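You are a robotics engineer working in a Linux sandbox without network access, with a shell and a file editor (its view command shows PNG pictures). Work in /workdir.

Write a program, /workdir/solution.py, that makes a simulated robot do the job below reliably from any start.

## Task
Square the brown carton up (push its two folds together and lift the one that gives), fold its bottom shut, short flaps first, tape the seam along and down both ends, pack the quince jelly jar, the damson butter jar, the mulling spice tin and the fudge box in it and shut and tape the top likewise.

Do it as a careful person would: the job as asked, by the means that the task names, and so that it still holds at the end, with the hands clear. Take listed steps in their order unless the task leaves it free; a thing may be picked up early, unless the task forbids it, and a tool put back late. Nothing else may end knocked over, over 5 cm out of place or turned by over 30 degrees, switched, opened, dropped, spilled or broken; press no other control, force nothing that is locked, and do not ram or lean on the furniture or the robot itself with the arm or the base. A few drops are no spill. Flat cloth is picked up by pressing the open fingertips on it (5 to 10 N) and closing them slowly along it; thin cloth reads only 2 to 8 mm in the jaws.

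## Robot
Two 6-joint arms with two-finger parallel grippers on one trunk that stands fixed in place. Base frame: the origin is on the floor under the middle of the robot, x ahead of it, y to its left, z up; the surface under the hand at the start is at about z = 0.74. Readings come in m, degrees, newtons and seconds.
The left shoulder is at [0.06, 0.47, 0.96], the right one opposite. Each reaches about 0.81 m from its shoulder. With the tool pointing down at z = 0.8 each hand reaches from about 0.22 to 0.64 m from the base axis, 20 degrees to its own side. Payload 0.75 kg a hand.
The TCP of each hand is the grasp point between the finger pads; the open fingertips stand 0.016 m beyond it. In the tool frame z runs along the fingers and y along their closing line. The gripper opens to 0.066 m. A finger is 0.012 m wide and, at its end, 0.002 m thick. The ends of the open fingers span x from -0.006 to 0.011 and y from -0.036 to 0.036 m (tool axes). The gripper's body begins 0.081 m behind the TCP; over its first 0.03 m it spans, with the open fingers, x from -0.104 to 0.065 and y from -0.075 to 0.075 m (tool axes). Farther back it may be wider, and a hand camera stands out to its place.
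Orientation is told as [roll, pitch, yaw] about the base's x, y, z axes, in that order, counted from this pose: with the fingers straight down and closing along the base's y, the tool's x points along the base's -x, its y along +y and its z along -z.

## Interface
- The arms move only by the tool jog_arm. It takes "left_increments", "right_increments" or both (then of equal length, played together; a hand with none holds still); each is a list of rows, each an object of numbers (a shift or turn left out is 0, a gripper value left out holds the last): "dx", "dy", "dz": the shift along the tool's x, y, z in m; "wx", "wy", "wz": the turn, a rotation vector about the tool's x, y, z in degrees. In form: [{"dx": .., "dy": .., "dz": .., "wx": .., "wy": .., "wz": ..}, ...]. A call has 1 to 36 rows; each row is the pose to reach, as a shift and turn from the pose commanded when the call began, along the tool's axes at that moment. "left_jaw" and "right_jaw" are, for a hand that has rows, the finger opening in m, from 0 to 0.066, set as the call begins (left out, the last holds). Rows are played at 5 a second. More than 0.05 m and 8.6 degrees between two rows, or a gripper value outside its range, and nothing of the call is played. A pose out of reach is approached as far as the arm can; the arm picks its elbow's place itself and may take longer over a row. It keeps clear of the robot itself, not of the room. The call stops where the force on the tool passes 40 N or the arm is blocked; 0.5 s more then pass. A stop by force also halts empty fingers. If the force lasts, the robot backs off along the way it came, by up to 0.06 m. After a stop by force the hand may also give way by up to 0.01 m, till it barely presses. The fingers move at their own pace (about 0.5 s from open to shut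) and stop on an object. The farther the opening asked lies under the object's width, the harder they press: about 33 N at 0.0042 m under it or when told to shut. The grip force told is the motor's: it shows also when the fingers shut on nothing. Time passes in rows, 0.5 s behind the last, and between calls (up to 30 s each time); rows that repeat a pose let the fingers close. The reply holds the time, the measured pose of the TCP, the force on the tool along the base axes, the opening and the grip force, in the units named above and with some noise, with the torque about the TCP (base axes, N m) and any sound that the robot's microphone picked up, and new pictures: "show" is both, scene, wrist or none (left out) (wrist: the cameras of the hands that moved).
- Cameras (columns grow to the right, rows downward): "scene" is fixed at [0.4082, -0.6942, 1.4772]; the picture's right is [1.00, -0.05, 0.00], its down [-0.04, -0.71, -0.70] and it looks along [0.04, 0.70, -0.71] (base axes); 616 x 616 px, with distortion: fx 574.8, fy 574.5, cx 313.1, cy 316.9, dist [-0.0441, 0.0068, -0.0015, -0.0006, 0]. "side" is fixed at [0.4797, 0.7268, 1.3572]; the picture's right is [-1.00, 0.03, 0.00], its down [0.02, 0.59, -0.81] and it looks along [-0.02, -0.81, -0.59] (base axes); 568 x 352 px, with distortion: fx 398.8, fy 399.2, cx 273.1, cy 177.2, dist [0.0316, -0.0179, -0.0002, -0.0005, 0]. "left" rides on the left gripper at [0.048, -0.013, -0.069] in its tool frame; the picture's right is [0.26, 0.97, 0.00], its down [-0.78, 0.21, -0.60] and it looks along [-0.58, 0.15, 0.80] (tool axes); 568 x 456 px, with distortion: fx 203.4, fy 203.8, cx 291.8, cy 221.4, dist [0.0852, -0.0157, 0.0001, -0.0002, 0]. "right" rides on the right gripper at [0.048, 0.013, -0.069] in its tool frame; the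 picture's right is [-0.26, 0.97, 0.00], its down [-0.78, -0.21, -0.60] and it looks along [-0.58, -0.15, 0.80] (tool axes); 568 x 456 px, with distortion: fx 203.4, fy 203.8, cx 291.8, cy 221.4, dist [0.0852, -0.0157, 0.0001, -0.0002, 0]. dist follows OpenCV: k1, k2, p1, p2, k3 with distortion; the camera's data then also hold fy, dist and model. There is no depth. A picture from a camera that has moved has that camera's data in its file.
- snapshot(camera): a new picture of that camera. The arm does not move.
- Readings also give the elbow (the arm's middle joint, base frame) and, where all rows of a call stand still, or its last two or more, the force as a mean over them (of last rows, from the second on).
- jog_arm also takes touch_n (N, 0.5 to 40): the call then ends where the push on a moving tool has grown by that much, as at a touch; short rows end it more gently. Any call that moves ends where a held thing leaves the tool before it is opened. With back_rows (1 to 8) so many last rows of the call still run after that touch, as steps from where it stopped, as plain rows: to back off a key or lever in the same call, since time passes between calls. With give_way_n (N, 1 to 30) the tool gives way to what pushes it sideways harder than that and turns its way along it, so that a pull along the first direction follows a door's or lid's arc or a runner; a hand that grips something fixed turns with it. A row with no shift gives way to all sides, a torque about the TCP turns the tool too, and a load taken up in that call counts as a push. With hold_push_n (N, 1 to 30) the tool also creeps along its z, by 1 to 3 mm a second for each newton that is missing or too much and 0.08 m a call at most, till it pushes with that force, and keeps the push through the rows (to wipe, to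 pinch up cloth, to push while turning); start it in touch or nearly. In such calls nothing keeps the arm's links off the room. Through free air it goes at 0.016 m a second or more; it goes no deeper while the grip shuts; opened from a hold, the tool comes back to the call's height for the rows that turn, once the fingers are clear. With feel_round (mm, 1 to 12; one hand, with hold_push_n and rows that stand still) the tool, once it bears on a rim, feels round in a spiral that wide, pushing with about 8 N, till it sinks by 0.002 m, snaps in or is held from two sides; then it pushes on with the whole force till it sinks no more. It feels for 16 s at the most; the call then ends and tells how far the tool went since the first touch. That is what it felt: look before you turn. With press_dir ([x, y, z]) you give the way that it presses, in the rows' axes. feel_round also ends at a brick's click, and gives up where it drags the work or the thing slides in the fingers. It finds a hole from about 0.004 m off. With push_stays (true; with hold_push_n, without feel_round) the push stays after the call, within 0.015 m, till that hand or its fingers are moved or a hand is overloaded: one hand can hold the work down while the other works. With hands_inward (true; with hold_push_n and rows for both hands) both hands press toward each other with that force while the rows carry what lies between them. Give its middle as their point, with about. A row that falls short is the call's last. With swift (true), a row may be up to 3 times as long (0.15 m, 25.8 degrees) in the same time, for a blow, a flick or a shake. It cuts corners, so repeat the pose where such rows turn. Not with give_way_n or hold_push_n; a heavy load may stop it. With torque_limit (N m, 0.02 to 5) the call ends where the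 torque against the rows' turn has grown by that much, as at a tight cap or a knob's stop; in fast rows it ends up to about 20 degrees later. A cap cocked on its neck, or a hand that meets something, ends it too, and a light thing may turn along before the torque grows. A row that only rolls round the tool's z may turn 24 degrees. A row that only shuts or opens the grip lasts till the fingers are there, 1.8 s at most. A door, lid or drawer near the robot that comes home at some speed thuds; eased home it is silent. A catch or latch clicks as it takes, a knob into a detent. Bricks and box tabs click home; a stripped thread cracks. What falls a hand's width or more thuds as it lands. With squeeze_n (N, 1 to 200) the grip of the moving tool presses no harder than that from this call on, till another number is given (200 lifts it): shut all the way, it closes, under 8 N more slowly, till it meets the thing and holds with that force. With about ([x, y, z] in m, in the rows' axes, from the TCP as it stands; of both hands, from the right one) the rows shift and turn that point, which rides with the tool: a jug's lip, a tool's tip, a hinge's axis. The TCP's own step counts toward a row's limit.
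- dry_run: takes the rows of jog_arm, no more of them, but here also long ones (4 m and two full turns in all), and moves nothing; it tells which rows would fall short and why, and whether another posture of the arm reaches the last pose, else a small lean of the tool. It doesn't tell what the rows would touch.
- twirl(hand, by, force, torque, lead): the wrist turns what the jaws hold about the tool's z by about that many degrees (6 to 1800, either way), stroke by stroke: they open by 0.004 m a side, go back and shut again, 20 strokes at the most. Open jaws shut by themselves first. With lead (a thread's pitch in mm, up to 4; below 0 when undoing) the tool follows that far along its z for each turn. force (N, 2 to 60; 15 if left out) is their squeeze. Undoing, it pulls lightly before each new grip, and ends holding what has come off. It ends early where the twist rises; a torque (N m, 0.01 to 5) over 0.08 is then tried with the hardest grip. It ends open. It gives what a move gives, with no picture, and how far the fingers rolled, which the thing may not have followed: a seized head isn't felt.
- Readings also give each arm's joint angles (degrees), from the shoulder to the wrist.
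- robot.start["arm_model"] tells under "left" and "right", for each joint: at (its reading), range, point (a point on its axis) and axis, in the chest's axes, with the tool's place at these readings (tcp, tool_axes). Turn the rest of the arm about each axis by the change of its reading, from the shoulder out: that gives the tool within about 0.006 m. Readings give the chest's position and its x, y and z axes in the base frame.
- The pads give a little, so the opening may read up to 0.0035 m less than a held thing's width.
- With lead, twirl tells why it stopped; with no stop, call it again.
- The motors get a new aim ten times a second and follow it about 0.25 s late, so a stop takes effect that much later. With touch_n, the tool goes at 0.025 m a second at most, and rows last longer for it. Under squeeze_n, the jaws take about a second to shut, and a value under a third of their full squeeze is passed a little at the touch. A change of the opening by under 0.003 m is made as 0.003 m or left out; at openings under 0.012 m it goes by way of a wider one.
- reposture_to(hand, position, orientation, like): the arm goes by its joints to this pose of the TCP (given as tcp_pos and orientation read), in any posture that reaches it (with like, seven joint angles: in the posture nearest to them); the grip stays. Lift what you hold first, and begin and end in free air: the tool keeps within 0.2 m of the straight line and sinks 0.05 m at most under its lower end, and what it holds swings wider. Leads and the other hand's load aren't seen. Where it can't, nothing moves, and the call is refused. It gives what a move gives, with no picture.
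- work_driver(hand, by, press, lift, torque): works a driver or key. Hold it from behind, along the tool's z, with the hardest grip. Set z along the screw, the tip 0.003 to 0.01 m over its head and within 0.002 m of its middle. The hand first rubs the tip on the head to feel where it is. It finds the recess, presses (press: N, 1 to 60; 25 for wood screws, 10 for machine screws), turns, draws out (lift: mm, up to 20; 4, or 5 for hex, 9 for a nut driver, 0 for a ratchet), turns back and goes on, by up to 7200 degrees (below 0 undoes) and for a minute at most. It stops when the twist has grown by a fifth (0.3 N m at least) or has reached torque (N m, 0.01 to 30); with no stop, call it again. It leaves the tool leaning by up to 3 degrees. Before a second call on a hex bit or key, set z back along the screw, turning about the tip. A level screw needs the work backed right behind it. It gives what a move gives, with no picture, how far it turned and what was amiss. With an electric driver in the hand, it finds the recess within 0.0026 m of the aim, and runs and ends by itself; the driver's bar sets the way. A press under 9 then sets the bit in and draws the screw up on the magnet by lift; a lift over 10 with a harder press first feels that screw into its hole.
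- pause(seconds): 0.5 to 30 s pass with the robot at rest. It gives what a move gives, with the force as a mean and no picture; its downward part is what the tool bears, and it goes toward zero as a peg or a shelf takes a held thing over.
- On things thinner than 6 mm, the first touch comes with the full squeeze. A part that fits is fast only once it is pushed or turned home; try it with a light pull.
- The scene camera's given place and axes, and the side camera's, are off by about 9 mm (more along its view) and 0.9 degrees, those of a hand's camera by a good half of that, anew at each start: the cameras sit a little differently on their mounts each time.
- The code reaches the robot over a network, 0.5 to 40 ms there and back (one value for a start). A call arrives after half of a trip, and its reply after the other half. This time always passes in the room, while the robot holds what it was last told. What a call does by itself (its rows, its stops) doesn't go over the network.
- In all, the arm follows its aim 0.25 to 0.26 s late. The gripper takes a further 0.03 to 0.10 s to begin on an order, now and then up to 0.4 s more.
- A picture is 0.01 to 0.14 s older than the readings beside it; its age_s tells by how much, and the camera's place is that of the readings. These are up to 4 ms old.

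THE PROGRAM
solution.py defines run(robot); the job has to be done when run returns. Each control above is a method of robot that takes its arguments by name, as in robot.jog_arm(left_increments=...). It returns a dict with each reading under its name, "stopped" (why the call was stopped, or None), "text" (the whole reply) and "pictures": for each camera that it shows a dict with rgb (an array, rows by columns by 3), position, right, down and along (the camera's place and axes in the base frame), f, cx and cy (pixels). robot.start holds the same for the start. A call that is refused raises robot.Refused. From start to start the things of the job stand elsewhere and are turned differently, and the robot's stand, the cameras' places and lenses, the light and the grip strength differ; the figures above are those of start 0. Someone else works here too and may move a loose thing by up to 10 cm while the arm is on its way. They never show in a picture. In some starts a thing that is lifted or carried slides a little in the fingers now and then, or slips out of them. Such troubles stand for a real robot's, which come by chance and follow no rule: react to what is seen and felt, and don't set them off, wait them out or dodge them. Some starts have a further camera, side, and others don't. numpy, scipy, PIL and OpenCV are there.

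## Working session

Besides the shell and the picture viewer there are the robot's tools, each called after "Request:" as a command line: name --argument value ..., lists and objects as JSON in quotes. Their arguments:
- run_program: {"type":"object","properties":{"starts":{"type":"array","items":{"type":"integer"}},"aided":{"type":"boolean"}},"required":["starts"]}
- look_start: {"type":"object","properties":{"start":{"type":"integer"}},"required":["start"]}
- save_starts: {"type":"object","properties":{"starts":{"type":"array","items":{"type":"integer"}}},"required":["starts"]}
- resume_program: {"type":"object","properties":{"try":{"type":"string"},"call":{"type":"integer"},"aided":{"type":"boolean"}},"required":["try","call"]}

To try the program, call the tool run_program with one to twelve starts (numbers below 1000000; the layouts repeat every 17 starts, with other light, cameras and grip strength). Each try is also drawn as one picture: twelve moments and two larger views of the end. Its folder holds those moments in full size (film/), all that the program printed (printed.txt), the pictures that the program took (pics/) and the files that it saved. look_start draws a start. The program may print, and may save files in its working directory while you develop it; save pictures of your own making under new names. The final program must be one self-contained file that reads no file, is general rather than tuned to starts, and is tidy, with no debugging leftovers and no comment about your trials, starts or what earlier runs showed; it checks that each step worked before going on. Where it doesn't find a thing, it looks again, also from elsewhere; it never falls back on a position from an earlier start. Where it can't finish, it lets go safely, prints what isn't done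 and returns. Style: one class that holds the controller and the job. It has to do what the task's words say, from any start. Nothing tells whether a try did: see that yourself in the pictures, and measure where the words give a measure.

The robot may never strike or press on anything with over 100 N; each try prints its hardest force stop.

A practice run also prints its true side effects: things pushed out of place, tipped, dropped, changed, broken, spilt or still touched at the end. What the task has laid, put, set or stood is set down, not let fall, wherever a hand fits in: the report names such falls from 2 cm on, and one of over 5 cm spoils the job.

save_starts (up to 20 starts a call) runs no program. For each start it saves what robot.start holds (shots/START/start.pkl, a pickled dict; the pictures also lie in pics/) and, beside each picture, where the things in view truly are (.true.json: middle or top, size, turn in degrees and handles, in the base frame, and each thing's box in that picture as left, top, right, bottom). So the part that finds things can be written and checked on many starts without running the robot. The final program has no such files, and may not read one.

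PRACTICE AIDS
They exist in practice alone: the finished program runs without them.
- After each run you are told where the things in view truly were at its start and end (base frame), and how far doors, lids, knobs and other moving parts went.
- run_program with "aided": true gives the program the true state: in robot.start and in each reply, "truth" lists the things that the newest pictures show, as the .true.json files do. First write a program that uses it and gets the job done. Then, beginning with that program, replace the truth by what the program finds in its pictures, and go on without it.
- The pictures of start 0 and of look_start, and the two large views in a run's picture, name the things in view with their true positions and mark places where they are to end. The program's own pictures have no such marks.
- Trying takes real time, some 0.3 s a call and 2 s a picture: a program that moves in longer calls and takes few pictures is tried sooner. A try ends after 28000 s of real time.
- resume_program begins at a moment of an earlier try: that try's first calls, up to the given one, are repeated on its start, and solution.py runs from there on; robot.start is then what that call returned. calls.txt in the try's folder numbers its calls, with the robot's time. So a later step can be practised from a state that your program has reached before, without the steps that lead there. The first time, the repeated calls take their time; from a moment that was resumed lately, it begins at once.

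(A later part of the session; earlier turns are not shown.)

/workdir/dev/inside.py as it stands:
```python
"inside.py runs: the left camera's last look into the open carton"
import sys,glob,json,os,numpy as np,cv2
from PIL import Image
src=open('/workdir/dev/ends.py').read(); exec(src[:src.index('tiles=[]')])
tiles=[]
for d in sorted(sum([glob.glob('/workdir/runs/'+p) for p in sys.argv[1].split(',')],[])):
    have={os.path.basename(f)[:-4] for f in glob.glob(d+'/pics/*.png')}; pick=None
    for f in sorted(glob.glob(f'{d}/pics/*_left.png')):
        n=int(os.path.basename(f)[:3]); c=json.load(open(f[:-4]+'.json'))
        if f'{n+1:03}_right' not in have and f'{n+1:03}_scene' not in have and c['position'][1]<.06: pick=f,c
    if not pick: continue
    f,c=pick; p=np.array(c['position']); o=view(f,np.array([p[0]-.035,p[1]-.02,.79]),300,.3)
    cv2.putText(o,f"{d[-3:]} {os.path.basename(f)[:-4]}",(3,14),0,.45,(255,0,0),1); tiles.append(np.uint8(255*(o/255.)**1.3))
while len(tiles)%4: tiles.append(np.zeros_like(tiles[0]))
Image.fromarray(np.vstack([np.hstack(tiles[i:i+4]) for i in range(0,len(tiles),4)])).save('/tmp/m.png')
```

Request:
run_program --starts '[572,573,574,575,576,577,578,579,580,581,582,583]'

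```text
start 572: the program ran to its end; ended at 585 s after 506 calls; force stops 0; side effects: none; picture: runs/101_start572/film.png
truly, at the start (base frame, m): brown carton middle [0.42, -0.04, 0.742], turned -90.0 degrees; quince jelly jar middle [0.421, 0.304, 0.784], turned 176.0 degrees; brown carton inside top [0.375, -0.04, 0.818], turned -90.0 degrees; damson butter jar middle [0.333, 0.32, 0.784], turned 176.0 degrees; mulling spice tin middle [0.439, 0.402, 0.773], turned 162.0 degrees; fudge box middle [0.351, 0.418, 0.766], turned 173.0 degrees; brown carton left bottom flap middle [0.335, -0.005, 0.748], turned to 0.0 degrees (shut 90.0, open 0.0); brown carton left wall middle [0.42, -0.005, 0.748], turned to 2.0 degrees (shut 90.0, open 0.0); brown carton front bottom flap middle [0.331, -0.04, 0.742], turned to 0.0 degrees (shut 90.0, open 0.0); brown carton left top flap middle [0.505, -0.005, 0.748], turned to 0.0 degrees (shut 90.0, open 0.0); brown carton front top flap middle [0.509, -0.04, 0.742], turned to 0.0 degrees (shut 90.0, open 0.0); brown carton back bottom flap middle [0.331, -0.19, 0.751], turned to 0.0 degrees (shut 90.0, open 0.0); brown carton back wall middle [0.42, -0.19, 0.751], turned to 178.0 degrees (shut 90.0, open 0.0); brown carton right bottom flap middle [0.335, -0.225, 0.744], turned to -0.0 degrees (shut 90.0, open 0.0); brown carton right wall middle [0.42, -0.225, 0.744], turned to 2.0 degrees (shut 90.0, open 0.0); brown carton back top flap middle [0.509, -0.19, 0.751], turned to 0.0 degrees (shut 90.0, open 0.0)
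truly, at the end (base frame, m): brown carton middle [0.35, -0.221, 0.792], turned 148.0 degrees; red tape gun middle [0.461, -0.386, 0.769], turned -5.0 degrees; brown carton right top flap middle [0.327, -0.116, 0.839], turned to 90.0 degrees (shut 90.0, open 0.0); brown carton left top flap middle [0.451, -0.195, 0.839], turned to 90.0 degrees (shut 90.0, open 0.0); brown carton left wall middle [0.484, -0.214, 0.792], turned to 88.6 degrees (shut 90.0, open 0.0); brown carton right wall middle [0.294, -0.096, 0.792], turned to 88.6 degrees (shut 90.0, open 0.0); brown carton back top flap middle [0.408, -0.121, 0.843], turned to 90.3 degrees (shut 90.0, open 0.0); brown carton front top flap middle [0.37, -0.189, 0.843], turned to 89.7 degrees (shut 90.0, open 0.0); brown carton back wall middle [0.428, -0.089, 0.792], turned to 91.4 degrees (shut 90.0, open 0.0); preserves board middle [0.386, 0.361, 0.744], turned 170.0 degrees
truly, parts that move: brown carton left bottom flap turns from 90 (shut) to 0 (open) degrees: 0 at the start, 0 to 105 on the way, 89.7 at the end; brown carton left wall turns from 90 (shut) to 0 (open) degrees: 2 at the start, 2 to 135 on the way, 88.6 at the end; brown carton front bottom flap turns from 90 (shut) to 0 (open) degrees: 0 at the start, -5.3 to 90.3 on the way, 89.7 at the end; brown carton left top flap turns from 90 (shut) to 0 (open) degrees: 0 at the start, -1.8 to 105.9 on the way, 90 at the end; brown carton front top flap turns from 90 (shut) to 0 (open) degrees: 0 at the start, -115.3 to 90.3 on the way, 89.7 at the end; brown carton back bottom flap turns from 90 (shut) to 0 (open) degrees: 0 at the start, -1.1 to 90.3 on the way, 90 at the end; brown carton back wall turns from 90 (shut) to 0 (open) degrees: 178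 at the start, 45 to 178 on the way, 91.4 at the end; brown carton right bottom flap turns from 90 (shut) to 0 (open) degrees: -0 at the start, -0 to 106.9 on the way, 89.7 at the end
The carton is packed, shut and taped.

start 573: the program ran to its end; ended at 695 s after 588 calls; force stops 0; side effects: none; picture: runs/101_start573/film.png
truly, at the start (base frame, m): brown carton middle [0.37, -0.19, 0.742], turned -90.0 degrees; quince jelly jar middle [0.354, 0.142, 0.784], turned 107.0 degrees; brown carton inside top [0.325, -0.19, 0.818], turned -90.0 degrees; damson butter jar middle [0.336, 0.231, 0.784], turned 107.0 degrees; mulling spice tin middle [0.452, 0.161, 0.773], turned 93.0 degrees; fudge box middle [0.434, 0.25, 0.766], turned 104.0 degrees; preserves board middle [0.394, 0.196, 0.744], turned 101.0 degrees; brown carton left bottom flap middle [0.285, -0.155, 0.748], turned to 0.0 degrees (shut 90.0, open 0.0); brown carton front bottom flap middle [0.281, -0.19, 0.742], turned to 0.0 degrees (shut 90.0, open 0.0); brown carton left wall middle [0.37, -0.155, 0.748], turned to 2.0 degrees (shut 90.0, open 0.0); brown carton left top flap middle [0.455, -0.155, 0.748], turned to 0.0 degrees (shut 90.0, open 0.0); brown carton front top flap middle [0.459, -0.19, 0.742], turned to 0.0 degrees (shut 90.0, open 0.0); brown carton back bottom flap middle [0.281, -0.34, 0.751], turned to 0.0 degrees (shut 90.0, open 0.0); brown carton back wall middle [0.37, -0.34, 0.751], turned to 178.0 degrees (shut 90.0, open 0.0); brown carton right bottom flap middle [0.285, -0.375, 0.744], turned to -0.0 degrees (shut 90.0, open 0.0); brown carton right wall middle [0.37, -0.375, 0.744], turned to 2.0 degrees (shut 90.0, open 0.0)
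truly, at the end (base frame, m): brown carton middle [0.347, -0.212, 0.792], turned 148.0 degrees; brown carton left top flap middle [0.449, -0.186, 0.839], turned to 90.0 degrees (shut 90.0, open 0.0); brown carton right top flap middle [0.325, -0.107, 0.839], turned to 90.0 degrees (shut 90.0, open 0.0); preserves board middle [0.394, 0.196, 0.744], turned 101.0 degrees; brown carton left wall middle [0.482, -0.206, 0.792], turned to 89.0 degrees (shut 90.0, open 0.0); brown carton right wall middle [0.292, -0.087, 0.792], turned to 89.0 degrees (shut 90.0, open 0.0); brown carton front top flap middle [0.368, -0.18, 0.843], turned to 90.3 degrees (shut 90.0, open 0.0); brown carton back top flap middle [0.406, -0.113, 0.843], turned to 90.3 degrees (shut 90.0, open 0.0); red tape gun middle [0.416, -0.609, 0.769], turned -9.0 degrees; brown carton back wall middle [0.427, -0.081, 0.792], turned to 91.0 degrees (shut 90.0, open 0.0); carton leaflet middle [0.695, -0.234, 0.873], turned -98.0 degrees
truly, parts that move: brown carton left bottom flap turns from 90 (shut) to 0 (open) degrees: 0 at the start, 0 to 108.2 on the way, 89.7 at the end; brown carton front bottom flap turns from 90 (shut) to 0 (open) degrees: 0 at the start, -5.9 to 90.3 on the way, 90 at the end; brown carton left wall turns from 90 (shut) to 0 (open) degrees: 2 at the start, 2 to 135 on the way, 89 at the end; brown carton left top flap turns from 90 (shut) to 0 (open) degrees: 0 at the start, -2 to 105.1 on the way, 90 at the end; brown carton front top flap turns from 90 (shut) to 0 (open) degrees: 0 at the start, -111.7 to 90.3 on the way, 90.3 at the end; brown carton back bottom flap turns from 90 (shut) to 0 (open) degrees: 0 at the start, -1.5 to 90.3 on the way, 89.9 at the end;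 brown carton back wall turns from 90 (shut) to 0 (open) degrees: 178 at the start, 45 to 178 on the way, 91 at the end; brown carton right bottom flap turns from 90 (shut) to 0 (open) degrees: -0 at the start, -0 to 109.3 on the way, 89.7 at the end
The carton is packed, shut and taped.

start 574: the program ran to its end; ended at 656 s after 543 calls; force stops 0; side effects: none; picture: runs/101_start574/film.png
truly, at the start (base frame, m): brown carton middle [0.37, -0.24, 0.742], turned -90.0 degrees; quince jelly jar middle [0.508, 0.187, 0.784], turned -89.0 degrees; brown carton inside top [0.325, -0.24, 0.818], turned -90.0 degrees; damson butter jar middle [0.5, 0.097, 0.784], turned -89.0 degrees; mulling spice tin middle [0.409, 0.196, 0.773], turned -103.0 degrees; fudge box middle [0.401, 0.106, 0.766], turned -92.0 degrees; brown carton left wall middle [0.37, -0.205, 0.748], turned to 2.0 degrees (shut 90.0, open 0.0); brown carton left bottom flap middle [0.285, -0.205, 0.748], turned to 0.0 degrees (shut 90.0, open 0.0); brown carton front bottom flap middle [0.281, -0.24, 0.742], turned to 0.0 degrees (shut 90.0, open 0.0); brown carton back wall middle [0.37, -0.39, 0.751], turned to 178.0 degrees (shut 90.0, open 0.0); brown carton left top flap middle [0.455, -0.205, 0.748], turned to 0.0 degrees (shut 90.0, open 0.0); brown carton front top flap middle [0.459, -0.24, 0.742], turned to 0.0 degrees (shut 90.0, open 0.0); brown carton back bottom flap middle [0.281, -0.39, 0.751], turned to 0.0 degrees (shut 90.0, open 0.0); brown carton back top flap middle [0.459, -0.39, 0.751], turned to 0.0 degrees (shut 90.0, open 0.0); preserves board middle [0.454, 0.147, 0.744], turned -95.0 degrees; carton leaflet middle [0.636, -0.181, 0.873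], turned -89.0 degrees
truly, at the end (base frame, m): brown carton middle [0.35, -0.215, 0.792], turned 146.0 degrees; brown carton left top flap middle [0.452, -0.192, 0.839], turned to 90.0 degrees (shut 90.0, open 0.0); brown carton right top flap middle [0.331, -0.109, 0.839], turned to 90.0 degrees (shut 90.0, open 0.0); brown carton left wall middle [0.485, -0.212, 0.792], turned to 88.7 degrees (shut 90.0, open 0.0); preserves board middle [0.454, 0.147, 0.744], turned -95.0 degrees; brown carton right wall middle [0.298, -0.088, 0.792], turned to 88.7 degrees (shut 90.0, open 0.0); brown carton front top flap middle [0.371, -0.183, 0.843], turned to 90.3 degrees (shut 90.0, open 0.0); brown carton back top flap middle [0.412, -0.117, 0.843], turned to 90.3 degrees (shut 90.0, open 0.0); brown carton back wall middle [0.433, -0.085, 0.792], turned to 91.3 degrees (shut 90.0, open 0.0); carton leaflet middle [0.636, -0.181, 0.873], turned -89.0 degrees; red tape gun middle [0.448, -0.677, 0.769], turned -12.0 degrees
truly, parts that move: brown carton left wall turns from 90 (shut) to 0 (open) degrees: 2 at the start, 2 to 135 on the way, 88.7 at the end; brown carton left bottom flap turns from 90 (shut) to 0 (open) degrees: 0 at the start, 0 to 105.8 on the way, 89.7 at the end; brown carton front bottom flap turns from 90 (shut) to 0 (open) degrees: 0 at the start, -4.4 to 90.3 on the way, 90 at the end; brown carton back wall turns from 90 (shut) to 0 (open) degrees: 178 at the start, 45 to 178 on the way, 91.3 at the end; brown carton left top flap turns from 90 (shut) to 0 (open) degrees: 0 at the start, -2.2 to 102.1 on the way, 90 at the end; brown carton front top flap turns from 90 (shut) to 0 (open) degrees: 0 at the start, -111.6 to 90.3 on the way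, 90.3 at the end; brown carton back bottom flap turns from 90 (shut) to 0 (open) degrees: 0 at the start, -1.5 to 90.3 on the way, 90 at the end; brown carton back top flap turns from 90 (shut) to 0 (open) degrees: 0 at the start, -109.2 to 90.3 on the way, 90.3 at the end
The carton is packed, shut and taped.

start 575: the program ran to its end; ended at 632 s after 531 calls; force stops 0; side effects: none; picture: runs/101_start575/film.png
truly, at the start (base frame, m): brown carton middle [0.47, -0.14, 0.742], turned -90.0 degrees; quince jelly jar middle [0.399, 0.205, 0.784], turned 94.0 degrees; brown carton inside top [0.425, -0.14, 0.818], turned -90.0 degrees; damson butter jar middle [0.402, 0.295, 0.784], turned 94.0 degrees; mulling spice tin middle [0.499, 0.203, 0.773], turned 80.0 degrees; fudge box middle [0.502, 0.293, 0.766], turned 91.0 degrees; preserves board middle [0.45, 0.249, 0.744], turned 88.0 degrees; brown carton left bottom flap middle [0.385, -0.105, 0.748], turned to 0.0 degrees (shut 90.0, open 0.0); brown carton front bottom flap middle [0.381, -0.14, 0.742], turned to 0.0 degrees (shut 90.0, open 0.0); brown carton left wall middle [0.47, -0.105, 0.748], turned to 2.0 degrees (shut 90.0, open 0.0); brown carton back bottom flap middle [0.381, -0.29, 0.751], turned to 0.0 degrees (shut 90.0, open 0.0); brown carton right bottom flap middle [0.385, -0.325, 0.744], turned to -0.0 degrees (shut 90.0, open 0.0); brown carton back wall middle [0.47, -0.29, 0.751], turned to 178.0 degrees (shut 90.0, open 0.0); brown carton left top flap middle [0.555, -0.105, 0.748], turned to 0.0 degrees (shut 90.0, open 0.0); brown carton front top flap middle [0.559, -0.14, 0.742], turned to 0.0 degrees (shut 90.0, open 0.0); brown carton right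 wall middle [0.47, -0.325, 0.744], turned to 2.0 degrees (shut 90.0, open 0.0)
truly, at the end (base frame, m): brown carton middle [0.35, -0.182, 0.792], turned 146.0 degrees; brown carton left top flap middle [0.451, -0.159, 0.839], turned to 90.0 degrees (shut 90.0, open 0.0); brown carton right top flap middle [0.329, -0.076, 0.839], turned to 90.0 degrees (shut 90.0, open 0.0); brown carton left wall middle [0.484, -0.179, 0.792], turned to 88.3 degrees (shut 90.0, open 0.0); brown carton right wall middle [0.297, -0.055, 0.792], turned to 88.3 degrees (shut 90.0, open 0.0); brown carton front top flap middle [0.371, -0.15, 0.843], turned to 90.0 degrees (shut 90.0, open 0.0); brown carton back top flap middle [0.41, -0.084, 0.843], turned to 90.3 degrees (shut 90.0, open 0.0); preserves board middle [0.45, 0.249, 0.744], turned 88.0 degrees; red tape gun middle [0.545, -0.564, 0.769], turned 8.0 degrees; brown carton back wall middle [0.431, -0.052, 0.792], turned to 91.7 degrees (shut 90.0, open 0.0); brown carton front bottom flap middle [0.371, -0.15, 0.742], turned to 90.0 degrees (shut 90.0, open 0.0)
truly, parts that move: brown carton left bottom flap turns from 90 (shut) to 0 (open) degrees: 0 at the start, 0 to 105.1 on the way, 89.7 at the end; brown carton front bottom flap turns from 90 (shut) to 0 (open) degrees: 0 at the start, -6.9 to 90.3 on the way, 90 at the end; brown carton left wall turns from 90 (shut) to 0 (open) degrees: 2 at the start, 2 to 135 on the way, 88.3 at the end; brown carton back bottom flap turns from 90 (shut) to 0 (open) degrees: 0 at the start, -2.2 to 90.3 on the way, 89.9 at the end; brown carton right bottom flap turns from 90 (shut) to 0 (open) degrees: -0 at the start, -0 to 107.5 on the way, 89.7 at the end; brown carton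 back wall turns from 90 (shut) to 0 (open) degrees: 178 at the start, 45 to 178 on the way, 91.7 at the end; brown carton left top flap turns from 90 (shut) to 0 (open) degrees: 0 at the start, -1.4 to 102.1 on the way, 90 at the end; brown carton front top flap turns from 90 (shut) to 0 (open) degrees: 0 at the start, -112.8 to 90.3 on the way, 90 at the end
The carton is packed, shut and taped.

start 576: the program ran to its end; ended at 591 s after 511 calls; force stops 0; side effects: none; picture: runs/101_start576/film.png
truly, at the start (base frame, m): brown carton middle [0.37, -0.09, 0.742], turned -90.0 degrees; quince jelly jar middle [0.442, 0.271, 0.784], turned 91.0 degrees; brown carton inside top [0.325, -0.09, 0.818], turned -90.0 degrees; damson butter jar middle [0.45, 0.36, 0.784], turned 91.0 degrees; mulling spice tin middle [0.542, 0.262, 0.773], turned 77.0 degrees; fudge box middle [0.55, 0.351, 0.766], turned 88.0 degrees; brown carton left wall middle [0.37, -0.055, 0.748], turned to 2.0 degrees (shut 90.0, open 0.0); brown carton left bottom flap middle [0.285, -0.055, 0.748], turned to 0.0 degrees (shut 90.0, open 0.0); brown carton front bottom flap middle [0.281, -0.09, 0.742], turned to 0.0 degrees (shut 90.0, open 0.0); brown carton left top flap middle [0.455, -0.055, 0.748], turned to 0.0 degrees (shut 90.0, open 0.0); brown carton front top flap middle [0.459, -0.09, 0.742], turned to 0.0 degrees (shut 90.0, open 0.0); preserves board middle [0.496, 0.311, 0.744], turned 85.0 degrees; brown carton back wall middle [0.37, -0.24, 0.751], turned to 178.0 degrees (shut 90.0, open 0.0); brown carton back bottom flap middle [0.281, -0.24, 0.751], turned to 0.0 degrees (shut 90.0, open 0.0); brown carton back top flap middle [0.459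, -0.24, 0.751], turned to 0.0 degrees (shut 90.0, open 0.0); carton leaflet middle [0.7, -0.033, 0.873], turned -72.0 degrees
truly, at the end (base frame, m): brown carton middle [0.346, -0.219, 0.792], turned 146.0 degrees; red tape gun middle [0.463, -0.502, 0.769], turned -16.0 degrees; brown carton left top flap middle [0.45, -0.196, 0.839], turned to 90.0 degrees (shut 90.0, open 0.0); brown carton right top flap middle [0.328, -0.114, 0.839], turned to 90.0 degrees (shut 90.0, open 0.0); brown carton left wall middle [0.482, -0.217, 0.792], turned to 90.0 degrees (shut 90.0, open 0.0); brown carton right wall middle [0.296, -0.093, 0.792], turned to 90.0 degrees (shut 90.0, open 0.0); brown carton front top flap middle [0.367, -0.187, 0.843], turned to 90.3 degrees (shut 90.0, open 0.0); brown carton back top flap middle [0.411, -0.123, 0.843], turned to 90.3 degrees (shut 90.0, open 0.0); brown carton back wall middle [0.432, -0.091, 0.792], turned to 90.0 degrees (shut 90.0, open 0.0); preserves board middle [0.496, 0.311, 0.744], turned 85.0 degrees; carton leaflet middle [0.7, -0.033, 0.873], turned -72.0 degrees
truly, parts that move: brown carton left wall turns from 90 (shut) to 0 (open) degrees: 2 at the start, 2 to 135 on the way, 90 at the end; brown carton left bottom flap turns from 90 (shut) to 0 (open) degrees: 0 at the start, 0 to 104.8 on the way, 89.7 at the end; brown carton front bottom flap turns from 90 (shut) to 0 (open) degrees: 0 at the start, -5.3 to 90.3 on the way, 90 at the end; brown carton left top flap turns from 90 (shut) to 0 (open) degrees: 0 at the start, -2.3 to 103.5 on the way, 90 at the end; brown carton front top flap turns from 90 (shut) to 0 (open) degrees: 0 at the start, -109.9 to 90.3 on the way, 90.3 at the end; brown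 carton back wall turns from 90 (shut) to 0 (open) degrees: 178 at the start, 45 to 178 on the way, 90 at the end; brown carton back bottom flap turns from 90 (shut) to 0 (open) degrees: 0 at the start, -0.9 to 90.3 on the way, 90.1 at the end; brown carton back top flap turns from 90 (shut) to 0 (open) degrees: 0 at the start, -107.9 to 90.3 on the way, 90.3 at the end
The carton is packed, shut and taped.

start 577: the program ran to its end; ended at 712 s after 598 calls; force stops 0; side effects: none; picture: runs/101_start577/film.png
truly, at the start (base frame, m): brown carton middle [0.37, -0.19, 0.742], turned -90.0 degrees; quince jelly jar middle [0.45, 0.175, 0.784], turned -84.0 degrees; brown carton inside top [0.325, -0.19, 0.818], turned -90.0 degrees; damson butter jar middle [0.45, 0.085, 0.784], turned -84.0 degrees; mulling spice tin middle [0.35, 0.175, 0.773], turned -98.0 degrees; fudge box middle [0.35, 0.085, 0.766], turned -87.0 degrees; brown carton back top flap middle [0.459, -0.34, 0.751], turned to 0.0 degrees (shut 90.0, open 0.0); brown carton back wall middle [0.37, -0.34, 0.751], turned to 178.0 degrees (shut 90.0, open 0.0); brown carton right top flap middle [0.455, -0.375, 0.744], turned to -0.0 degrees (shut 90.0, open 0.0); brown carton right wall middle [0.37, -0.375, 0.744], turned to 2.0 degrees (shut 90.0, open 0.0); preserves board middle [0.4, 0.13, 0.744], turned -90.0 degrees; brown carton front top flap middle [0.459, -0.19, 0.742], turned to 0.0 degrees (shut 90.0, open 0.0); brown carton left top flap middle [0.455, -0.155, 0.748], turned to 0.0 degrees (shut 90.0, open 0.0); brown carton back bottom flap middle [0.281, -0.34, 0.751], turned to 0.0 degrees (shut 90.0, open 0.0); brown carton left wall middle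 [0.37, -0.155, 0.748], turned to 2.0 degrees (shut 90.0, open 0.0); brown carton right bottom flap middle [0.285, -0.375, 0.744], turned to -0.0 degrees (shut 90.0, open 0.0)
truly, at the end (base frame, m): brown carton middle [0.349, -0.208, 0.793], turned 148.0 degrees; preserves board middle [0.4, 0.13, 0.744], turned -90.0 degrees; brown carton right top flap middle [0.326, -0.101, 0.839], turned to 90.0 degrees (shut 90.0, open 0.0); brown carton left top flap middle [0.449, -0.182, 0.839], turned to 90.0 degrees (shut 90.0, open 0.0); brown carton right wall middle [0.293, -0.082, 0.792], turned to 87.7 degrees (shut 90.0, open 0.0); brown carton left wall middle [0.482, -0.201, 0.792], turned to 87.7 degrees (shut 90.0, open 0.0); brown carton back top flap middle [0.406, -0.107, 0.843], turned to 90.3 degrees (shut 90.0, open 0.0); brown carton front top flap middle [0.369, -0.176, 0.844], turned to 89.2 degrees (shut 90.0, open 0.0); brown carton back wall middle [0.427, -0.075, 0.792], turned to 92.3 degrees (shut 90.0, open 0.0); red tape gun middle [0.474, -0.608, 0.769], turned -9.0 degrees; carton leaflet middle [0.692, -0.17, 0.873], turned -81.0 degrees
truly, parts that move: brown carton back top flap turns from 90 (shut) to 0 (open) degrees: 0 at the start, -108.1 to 90.3 on the way, 90.3 at the end; brown carton back wall turns from 90 (shut) to 0 (open) degrees: 178 at the start, 45 to 178 on the way, 92.3 at the end; brown carton right top flap turns from 90 (shut) to 0 (open) degrees: -0 at the start, -0 to 103.6 on the way, 90 at the end; brown carton right wall turns from 90 (shut) to 0 (open) degrees: 2 at the start, 2 to 135 on the way, 87.7 at the end; brown carton front top flap turns from 90 (shut) to 0 (open) degrees: 0 at the start, -113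 to 90.3 on the way, 89.2 at the end; brown carton left top flap turns from 90 (shut) to 0 (open) degrees: 0 at the start, -1.8 to 100.7 on the way, 90 at the end; brown carton back bottom flap turns from 90 (shut) to 0 (open) degrees: 0 at the start, -0.4 to 90.3 on the way, 89.9 at the end; brown carton left wall turns from 90 (shut) to 0 (open) degrees: 2 at the start, 2 to 135 on the way, 87.7 at the end
The carton is packed, shut and taped.

start 578: the program ran to its end; ended at 648 s after 539 calls; force stops 0; side effects: none; picture: runs/101_start578/film.png
truly, at the start (base frame, m): quince jelly jar middle [0.616, 0.315, 0.784], turned -86.0 degrees; brown carton inside top [0.425, -0.14, 0.818], turned -90.0 degrees; damson butter jar middle [0.614, 0.226, 0.784], turned -86.0 degrees; mulling spice tin middle [0.516, 0.318, 0.773], turned -100.0 degrees; fudge box middle [0.514, 0.229, 0.766], turned -89.0 degrees; brown carton left bottom flap middle [0.385, -0.105, 0.748], turned to 0.0 degrees (shut 90.0, open 0.0); brown carton front bottom flap middle [0.381, -0.14, 0.742], turned to 0.0 degrees (shut 90.0, open 0.0); brown carton left wall middle [0.47, -0.105, 0.748], turned to 2.0 degrees (shut 90.0, open 0.0); brown carton back bottom flap middle [0.381, -0.29, 0.751], turned to 0.0 degrees (shut 90.0, open 0.0); brown carton back wall middle [0.47, -0.29, 0.751], turned to 178.0 degrees (shut 90.0, open 0.0); brown carton left top flap middle [0.555, -0.105, 0.748], turned to 0.0 degrees (shut 90.0, open 0.0); brown carton right bottom flap middle [0.385, -0.325, 0.744], turned to -0.0 degrees (shut 90.0, open 0.0); brown carton front top flap middle [0.559, -0.14, 0.742], turned to 0.0 degrees (shut 90.0, open 0.0); brown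 carton right wall middle [0.47, -0.325, 0.744], turned to 2.0 degrees (shut 90.0, open 0.0); brown carton back top flap middle [0.559, -0.29, 0.751], turned to 0.0 degrees (shut 90.0, open 0.0); brown carton right top flap middle [0.555, -0.325, 0.744], turned to -0.0 degrees (shut 90.0, open 0.0)
truly, at the end (base frame, m): brown carton middle [0.356, -0.183, 0.792], turned 147.0 degrees; brown carton right top flap middle [0.335, -0.077, 0.839], turned to 90.0 degrees (shut 90.0, open 0.0); brown carton left top flap middle [0.458, -0.158, 0.839], turned to 90.0 degrees (shut 90.0, open 0.0); brown carton right wall middle [0.302, -0.057, 0.792], turned to 88.8 degrees (shut 90.0, open 0.0); brown carton left wall middle [0.49, -0.178, 0.792], turned to 88.8 degrees (shut 90.0, open 0.0); brown carton back top flap middle [0.416, -0.084, 0.843], turned to 90.3 degrees (shut 90.0, open 0.0); brown carton front top flap middle [0.376, -0.151, 0.843], turned to 89.9 degrees (shut 90.0, open 0.0); brown carton back wall middle [0.437, -0.052, 0.792], turned to 91.2 degrees (shut 90.0, open 0.0); red tape gun middle [0.567, -0.569, 0.769], turned -3.0 degrees; preserves board middle [0.565, 0.272, 0.744], turned -92.0 degrees
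truly, parts that move: brown carton left bottom flap turns from 90 (shut) to 0 (open) degrees: 0 at the start, 0 to 106.4 on the way, 89.7 at the end; brown carton front bottom flap turns from 90 (shut) to 0 (open) degrees: 0 at the start, -5.3 to 90.3 on the way, 89.5 at the end; brown carton left wall turns from 90 (shut) to 0 (open) degrees: 2 at the start, 2 to 135 on the way, 88.8 at the end; brown carton back bottom flap turns from 90 (shut) to 0 (open) degrees: 0 at the start, -1.3 to 90.3 on the way, 90 at the end; brown carton back wall turns from 90 (shut) to 0 (open) degrees: 178 at the start, 45 to 178 on the way, 91.2 at the end; brown carton left top flap turns from 90 (shut) to 0 (open) degrees: 0 at the start, -1.8 to 102.1 on the way, 90 at the end; brown carton right bottom flap turns from 90 (shut) to 0 (open) degrees: -0 at the start, -0 to 108.5 on the way, 89.7 at the end; brown carton front top flap turns from 90 (shut) to 0 (open) degrees: 0 at the start, -113.4 to 90.3 on the way, 89.9 at the end
The carton is packed, shut and taped.

start 579: the program ran to its end; ended at 632 s after 545 calls; force stops 0; side effects: none; picture: runs/101_start579/film.png
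truly, at the start (base frame, m): brown carton middle [0.42, -0.14, 0.742], turned -90.0 degrees; quince jelly jar middle [0.458, 0.311, 0.784], turned -83.0 degrees; brown carton inside top [0.375, -0.14, 0.818], turned -90.0 degrees; damson butter jar middle [0.459, 0.221, 0.784], turned -83.0 degrees; mulling spice tin middle [0.358, 0.31, 0.773], turned -97.0 degrees; fudge box middle [0.359, 0.22, 0.766], turned -86.0 degrees; brown carton left bottom flap middle [0.335, -0.105, 0.748], turned to 0.0 degrees (shut 90.0, open 0.0); brown carton left wall middle [0.42, -0.105, 0.748], turned to 2.0 degrees (shut 90.0, open 0.0); brown carton front bottom flap middle [0.331, -0.14, 0.742], turned to 0.0 degrees (shut 90.0, open 0.0); brown carton left top flap middle [0.505, -0.105, 0.748], turned to 0.0 degrees (shut 90.0, open 0.0); brown carton front top flap middle [0.509, -0.14, 0.742], turned to 0.0 degrees (shut 90.0, open 0.0); brown carton back bottom flap middle [0.331, -0.29, 0.751], turned to 0.0 degrees (shut 90.0, open 0.0); brown carton back wall middle [0.42, -0.29, 0.751], turned to 178.0 degrees (shut 90.0, open 0.0); brown carton right bottom flap middle [0.335, -0.325, 0.744], turned to -0.0 degrees (shut 90.0, open 0.0); preserves board middle [0.409, 0.265, 0.744], turned -89.0 degrees; brown carton right wall middle [0.42, -0.325, 0.744], turned to 2.0 degrees (shut 90.0, open 0.0)
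truly, at the end (base frame, m): brown carton middle [0.344, -0.215, 0.793], turned 149.0 degrees; brown carton right top flap middle [0.32, -0.112, 0.839], turned to 90.0 degrees (shut 90.0, open 0.0); brown carton left top flap middle [0.447, -0.187, 0.839], turned to 90.0 degrees (shut 90.0, open 0.0); red tape gun middle [0.491, -0.572, 0.769], turned 18.0 degrees; brown carton right wall middle [0.288, -0.092, 0.792], turned to 90.0 degrees (shut 90.0, open 0.0); brown carton left wall middle [0.479, -0.207, 0.792], turned to 90.0 degrees (shut 90.0, open 0.0); brown carton back top flap middle [0.403, -0.116, 0.843], turned to 90.3 degrees (shut 90.0, open 0.0); brown carton front top flap middle [0.364, -0.183, 0.844], turned to 89.4 degrees (shut 90.0, open 0.0); brown carton back wall middle [0.423, -0.084, 0.792], turned to 90.0 degrees (shut 90.0, open 0.0); preserves board middle [0.409, 0.265, 0.744], turned -89.0 degrees; carton leaflet middle [0.757, -0.254, 0.873], turned -90.0 degrees
truly, parts that move: brown carton left bottom flap turns from 90 (shut) to 0 (open) degrees: 0 at the start, 0 to 105.9 on the way, 89.7 at the end; brown carton left wall turns from 90 (shut) to 0 (open) degrees: 2 at the start, 2 to 135 on the way, 90 at the end; brown carton front bottom flap turns from 90 (shut) to 0 (open) degrees: 0 at the start, -4.6 to 90.3 on the way, 89.9 at the end; brown carton left top flap turns from 90 (shut) to 0 (open) degrees: 0 at the start, -4.5 to 103 on the way, 90 at the end; brown carton front top flap turns from 90 (shut) to 0 (open) degrees: 0 at the start, -112.7 to 90.3 on the way, 89.4 at the end; brown carton back bottom flap turns from 90 (shut) to 0 (open) degrees: 0 at the start, -1.5 to 90.3 on the way, 89.9 at the end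; brown carton back wall turns from 90 (shut) to 0 (open) degrees: 178 at the start, 45 to 178 on the way, 90 at the end; brown carton right bottom flap turns from 90 (shut) to 0 (open) degrees: -0 at the start, -0 to 107.9 on the way, 89.7 at the end
Trying again, as the spice tin is not in the jaws
The carton is packed, shut and taped.

start 580: the program ran to its end; ended at 659 s after 541 calls; force stops 0; side effects: none; picture: runs/101_start580/film.png
truly, at the start (base frame, m): brown carton middle [0.47, -0.19, 0.742], turned -90.0 degrees; quince jelly jar middle [0.487, 0.152, 0.784], turned 154.0 degrees; brown carton inside top [0.425, -0.19, 0.818], turned -90.0 degrees; damson butter jar middle [0.41, 0.199, 0.784], turned 154.0 degrees; mulling spice tin middle [0.54, 0.237, 0.773], turned 140.0 degrees; fudge box middle [0.463, 0.284, 0.766], turned 151.0 degrees; preserves board middle [0.475, 0.218, 0.744], turned 148.0 degrees; brown carton left bottom flap middle [0.385, -0.155, 0.748], turned to 0.0 degrees (shut 90.0, open 0.0); brown carton front bottom flap middle [0.381, -0.19, 0.742], turned to 0.0 degrees (shut 90.0, open 0.0); brown carton left wall middle [0.47, -0.155, 0.748], turned to 2.0 degrees (shut 90.0, open 0.0); brown carton back bottom flap middle [0.381, -0.34, 0.751], turned to 0.0 degrees (shut 90.0, open 0.0); brown carton right bottom flap middle [0.385, -0.375, 0.744], turned to -0.0 degrees (shut 90.0, open 0.0); brown carton back wall middle [0.47, -0.34, 0.751], turned to 178.0 degrees (shut 90.0, open 0.0); brown carton left top flap middle [0.555, -0.155, 0.748], turned to 0.0 degrees (shut 90.0, open 0.0); brown carton front top flap middle [0.559, -0.19, 0.742], turned to 0.0 degrees (shut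 90.0, open 0.0); brown carton right wall middle [0.47, -0.375, 0.744], turned to 2.0 degrees (shut 90.0, open 0.0)
truly, at the end (base frame, m): brown carton middle [0.358, -0.186, 0.792], turned 145.0 degrees; brown carton right top flap middle [0.34, -0.078, 0.839], turned to 90.0 degrees (shut 90.0, open 0.0); brown carton left top flap middle [0.46, -0.164, 0.839], turned to 90.0 degrees (shut 90.0, open 0.0); brown carton right wall middle [0.308, -0.057, 0.792], turned to 88.0 degrees (shut 90.0, open 0.0); brown carton left wall middle [0.492, -0.185, 0.792], turned to 88.0 degrees (shut 90.0, open 0.0); brown carton back top flap middle [0.42, -0.088, 0.843], turned to 90.3 degrees (shut 90.0, open 0.0); brown carton front top flap middle [0.38, -0.154, 0.843], turned to 90.3 degrees (shut 90.0, open 0.0); preserves board middle [0.475, 0.218, 0.744], turned 148.0 degrees; brown carton back wall middle [0.442, -0.057, 0.792], turned to 92.0 degrees (shut 90.0, open 0.0); red tape gun middle [0.528, -0.609, 0.769], turned -9.0 degrees; brown carton front bottom flap middle [0.38, -0.154, 0.742], turned to 90.0 degrees (shut 90.0, open 0.0); carton leaflet middle [0.793, -0.142, 0.873], turned -73.0 degrees
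truly, parts that move: brown carton left bottom flap turns from 90 (shut) to 0 (open) degrees: 0 at the start, 0 to 105.3 on the way, 89.7 at the end; brown carton front bottom flap turns from 90 (shut) to 0 (open) degrees: 0 at the start, -5.5 to 90.3 on the way, 90 at the end; brown carton left wall turns from 90 (shut) to 0 (open) degrees: 2 at the start, 2 to 135 on the way, 88 at the end; brown carton back bottom flap turns from 90 (shut) to 0 (open) degrees: 0 at the start, -0.4 to 90.3 on the way, 90 at the end; brown carton right bottom flap turns from 90 (shut) to 0 (open) degrees: -0 at the start, -0 to 107.8 on the way, 89.7 at the end; brown carton back wall turns from 90 (shut) to 0 (open) degrees: 178 at the start, 45 to 178 on the way, 92 at the end; brown carton left top flap turns from 90 (shut) to 0 (open) degrees: 0 at the start, -2.2 to 101.4 on the way, 90 at the end; brown carton front top flap turns from 90 (shut) to 0 (open) degrees: 0 at the start, -109.8 to 90.3 on the way, 90.3 at the end
The carton is packed, shut and taped.

start 581: the program ran to its end; ended at 627 s after 527 calls; force stops 0; side effects: none; picture: runs/101_start581/film.png
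truly, at the start (base frame, m): brown carton middle [0.37, -0.19, 0.742], turned -90.0 degrees; quince jelly jar middle [0.373, 0.185, 0.784], turned 82.0 degrees; brown carton inside top [0.325, -0.19, 0.818], turned -90.0 degrees; damson butter jar middle [0.395, 0.272, 0.784], turned 82.0 degrees; mulling spice tin middle [0.47, 0.161, 0.773], turned 68.0 degrees; fudge box middle [0.492, 0.248, 0.766], turned 79.0 degrees; brown carton left bottom flap middle [0.285, -0.155, 0.748], turned to 0.0 degrees (shut 90.0, open 0.0); preserves board middle [0.432, 0.216, 0.744], turned 76.0 degrees; brown carton left wall middle [0.37, -0.155, 0.748], turned to 2.0 degrees (shut 90.0, open 0.0); brown carton front bottom flap middle [0.281, -0.19, 0.742], turned to 0.0 degrees (shut 90.0, open 0.0); brown carton left top flap middle [0.455, -0.155, 0.748], turned to 0.0 degrees (shut 90.0, open 0.0); brown carton back bottom flap middle [0.281, -0.34, 0.751], turned to 0.0 degrees (shut 90.0, open 0.0); brown carton front top flap middle [0.459, -0.19, 0.742], turned to 0.0 degrees (shut 90.0, open 0.0); brown carton back wall middle [0.37, -0.34, 0.751], turned to 178.0 degrees (shut 90.0, open 0.0); brown carton back top flap middle [0.459, -0.34, 0.751], turned to 0.0 degrees (shut 90.0, open 0.0); carton leaflet middle [0.688, -0.175, 0.873], turned -90.0 degrees
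truly, at the end (base frame, m): brown carton middle [0.348, -0.211, 0.792], turned 148.0 degrees; brown carton left top flap middle [0.45, -0.185, 0.839], turned to 90.0 degrees (shut 90.0, open 0.0); brown carton right top flap middle [0.325, -0.106, 0.839], turned to 90.0 degrees (shut 90.0, open 0.0); brown carton left wall middle [0.483, -0.204, 0.792], turned to 89.0 degrees (shut 90.0, open 0.0); brown carton right wall middle [0.293, -0.086, 0.792], turned to 89.0 degrees (shut 90.0, open 0.0); brown carton front top flap middle [0.368, -0.179, 0.843], turned to 89.6 degrees (shut 90.0, open 0.0); brown carton back top flap middle [0.407, -0.112, 0.843], turned to 90.3 degrees (shut 90.0, open 0.0); preserves board middle [0.432, 0.216, 0.744], turned 76.0 degrees; brown carton back wall middle [0.427, -0.079, 0.792], turned to 91.0 degrees (shut 90.0, open 0.0); red tape gun middle [0.441, -0.635, 0.769], turned -6.0 degrees; carton leaflet middle [0.688, -0.175, 0.873], turned -90.0 degrees
truly, parts that move: brown carton left bottom flap turns from 90 (shut) to 0 (open) degrees: 0 at the start, 0 to 107 on the way, 89.7 at the end; brown carton left wall turns from 90 (shut) to 0 (open) degrees: 2 at the start, 2 to 135 on the way, 89 at the end; brown carton front bottom flap turns from 90 (shut) to 0 (open) degrees: 0 at the start, -5 to 90.3 on the way, 89.2 at the end; brown carton left top flap turns from 90 (shut) to 0 (open) degrees: 0 at the start, -2.5 to 101.9 on the way, 90 at the end; brown carton back bottom flap turns from 90 (shut) to 0 (open) degrees: 0 at the start, -1.5 to 90.3 on the way, 90 at the end; brown carton front top flap turns from 90 (shut) to 0 (open) degrees: 0 at the start, -112.3 to 90.3 on the way, 89.6 at the end; brown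 carton back wall turns from 90 (shut) to 0 (open) degrees: 178 at the start, 45 to 178 on the way, 91 at the end; brown carton back top flap turns from 90 (shut) to 0 (open) degrees: 0 at the start, -105.6 to 90.3 on the way, 90.3 at the end
The carton is packed, shut and taped.

start 582: the program ran to its end; ended at 625 s after 512 calls; force stops 0; side effects: none; picture: runs/101_start582/film.png
truly, at the start (base frame, m): brown carton middle [0.37, -0.04, 0.742], turned -90.0 degrees; quince jelly jar middle [0.446, 0.358, 0.784], turned -79.0 degrees; brown carton inside top [0.325, -0.04, 0.818], turned -90.0 degrees; damson butter jar middle [0.453, 0.268, 0.784], turned -79.0 degrees; mulling spice tin middle [0.347, 0.35, 0.773], turned -93.0 degrees; fudge box middle [0.354, 0.26, 0.766], turned -82.0 degrees; brown carton left bottom flap middle [0.285, -0.005, 0.748], turned to 0.0 degrees (shut 90.0, open 0.0); brown carton front bottom flap middle [0.281, -0.04, 0.742], turned to 0.0 degrees (shut 90.0, open 0.0); brown carton left wall middle [0.37, -0.005, 0.748], turned to 2.0 degrees (shut 90.0, open 0.0); brown carton back bottom flap middle [0.281, -0.19, 0.751], turned to 0.0 degrees (shut 90.0, open 0.0); brown carton back wall middle [0.37, -0.19, 0.751], turned to 178.0 degrees (shut 90.0, open 0.0); brown carton left top flap middle [0.455, -0.005, 0.748], turned to 0.0 degrees (shut 90.0, open 0.0); brown carton front top flap middle [0.459, -0.04, 0.742], turned to 0.0 degrees (shut 90.0, open 0.0); preserves board middle [0.4, 0.309, 0.744], turned -85.0 degrees; brown carton back top flap middle [0.459, -0.19, 0.751], turned to 0.0 degrees (shut 90.0, open 0.0)
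truly, at the end (base frame, m): brown carton middle [0.345, -0.216, 0.792], turned 146.0 degrees; red tape gun middle [0.439, -0.461, 0.769], turned 17.0 degrees; brown carton right top flap middle [0.326, -0.111, 0.839], turned to 90.0 degrees (shut 90.0, open 0.0); brown carton left top flap middle [0.449, -0.193, 0.839], turned to 90.0 degrees (shut 90.0, open 0.0); brown carton right wall middle [0.295, -0.09, 0.792], turned to 90.1 degrees (shut 90.0, open 0.0); brown carton left wall middle [0.481, -0.214, 0.792], turned to 90.1 degrees (shut 90.0, open 0.0); brown carton front top flap middle [0.366, -0.184, 0.843], turned to 90.3 degrees (shut 90.0, open 0.0); brown carton back top flap middle [0.409, -0.12, 0.843], turned to 90.3 degrees (shut 90.0, open 0.0); brown carton back wall middle [0.431, -0.088, 0.792], turned to 89.9 degrees (shut 90.0, open 0.0); preserves board middle [0.4, 0.309, 0.744], turned -85.0 degrees; carton leaflet middle [0.696, -0.008, 0.873], turned -107.0 degrees
truly, parts that move: brown carton left bottom flap turns from 90 (shut) to 0 (open) degrees: 0 at the start, 0 to 103 on the way, 89.7 at the end; brown carton front bottom flap turns from 90 (shut) to 0 (open) degrees: 0 at the start, -5.5 to 90.3 on the way, 90 at the end; brown carton left wall turns from 90 (shut) to 0 (open) degrees: 2 at the start, 2 to 135 on the way, 90.1 at the end; brown carton back bottom flap turns from 90 (shut) to 0 (open) degrees: 0 at the start, -1.5 to 90.3 on the way, 90 at the end; brown carton back wall turns from 90 (shut) to 0 (open) degrees: 178 at the start, 45 to 178 on the way, 89.9 at the end; brown carton left top flap turns from 90 (shut) to 0 (open) degrees: 0 at the start, -1.7 to 102.4 on the way, 90 at the end; brown carton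 front top flap turns from 90 (shut) to 0 (open) degrees: 0 at the start, -111.3 to 90.3 on the way, 90.3 at the end; brown carton back top flap turns from 90 (shut) to 0 (open) degrees: 0 at the start, -106.5 to 90.3 on the way, 90.3 at the end
The carton is packed, shut and taped.

start 583: the program ran to its end; ended at 628 s after 530 calls; force stops 0; side effects: none; picture: runs/101_start583/film.png
truly, at the start (base frame, m): brown carton middle [0.42, -0.14, 0.742], turned -90.0 degrees; quince jelly jar middle [0.538, 0.287, 0.784], turned -96.0 degrees; brown carton inside top [0.375, -0.14, 0.818], turned -90.0 degrees; damson butter jar middle [0.519, 0.199, 0.784], turned -96.0 degrees; mulling spice tin middle [0.44, 0.308, 0.773], turned -110.0 degrees; fudge box middle [0.421, 0.22, 0.766], turned -99.0 degrees; brown carton left bottom flap middle [0.335, -0.105, 0.748], turned to 0.0 degrees (shut 90.0, open 0.0); brown carton front bottom flap middle [0.331, -0.14, 0.742], turned to 0.0 degrees (shut 90.0, open 0.0); brown carton left wall middle [0.42, -0.105, 0.748], turned to 2.0 degrees (shut 90.0, open 0.0); brown carton left top flap middle [0.505, -0.105, 0.748], turned to 0.0 degrees (shut 90.0, open 0.0); brown carton front top flap middle [0.509, -0.14, 0.742], turned to 0.0 degrees (shut 90.0, open 0.0); preserves board middle [0.48, 0.254, 0.744], turned -102.0 degrees; brown carton back bottom flap middle [0.331, -0.29, 0.751], turned to 0.0 degrees (shut 90.0, open 0.0); brown carton back wall middle [0.42, -0.29, 0.751], turned to 178.0 degrees (shut 90.0, open 0.0); brown carton back top flap middle [0.509, -0.29, 0.751], turned to 0.0 degrees (shut 90.0, open 0.0); carton leaflet middle [0.747, -0.111, 0.873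], turned -108.0 degrees
truly, at the end (base frame, m): brown carton middle [0.338, -0.218, 0.793], turned 149.0 degrees; red tape gun middle [0.464, -0.509, 0.769], turned 3.0 degrees; brown carton left top flap middle [0.441, -0.189, 0.839], turned to 90.0 degrees (shut 90.0, open 0.0); brown carton right top flap middle [0.314, -0.114, 0.839], turned to 90.0 degrees (shut 90.0, open 0.0); brown carton left wall middle [0.474, -0.209, 0.793], turned to 90.0 degrees (shut 90.0, open 0.0); brown carton right wall middle [0.282, -0.094, 0.793], turned to 90.0 degrees (shut 90.0, open 0.0); brown carton front top flap middle [0.358, -0.185, 0.844], turned to 89.5 degrees (shut 90.0, open 0.0); brown carton back top flap middle [0.398, -0.118, 0.843], turned to 90.3 degrees (shut 90.0, open 0.0); brown carton back wall middle [0.417, -0.086, 0.792], turned to 90.0 degrees (shut 90.0, open 0.0); preserves board middle [0.48, 0.254, 0.744], turned -102.0 degrees; carton leaflet middle [0.747, -0.111, 0.873], turned -108.0 degrees
truly, parts that move: brown carton left bottom flap turns from 90 (shut) to 0 (open) degrees: 0 at the start, 0 to 102.3 on the way, 89.7 at the end; brown carton front bottom flap turns from 90 (shut) to 0 (open) degrees: 0 at the start, -6.5 to 90.3 on the way, 89.2 at the end; brown carton left wall turns from 90 (shut) to 0 (open) degrees: 2 at the start, 2 to 135 on the way, 90 at the end; brown carton left top flap turns from 90 (shut) to 0 (open) degrees: 0 at the start, -3.5 to 101.7 on the way, 90 at the end; brown carton front top flap turns from 90 (shut) to 0 (open) degrees: 0 at the start, -112.8 to 90.3 on the way, 89.5 at the end; brown carton back bottom flap turns from 90 (shut) to 0 (open) degrees: 0 at the start, -1.4 to 90.3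 on the way, 90 at the end; brown carton back wall turns from 90 (shut) to 0 (open) degrees: 178 at the start, 45 to 178 on the way, 90 at the end; brown carton back top flap turns from 90 (shut) to 0 (open) degrees: 0 at the start, -113.4 to 90.3 on the way, 90.3 at the end
The carton is packed, shut and taped.
```

```bash
cd /workdir/dev; cmp /workdir/solution.py /workdir/dev/final_v101.py && echo same; python3 ends.py "101_*" near,top; cp /tmp/m.png /tmp/m_ends.png; python3 inside.py "101_*"; cp /tmp/m.png /tmp/m_in.png; ls -la /tmp/m_ends.png /tmp/m_in.png
```

```text
same
-rw-r--r-- 1 agent agent 2261990 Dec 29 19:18 /tmp/m_ends.png
-rw-r--r-- 1 agent agent  859483 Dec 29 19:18 /tmp/m_in.png
```

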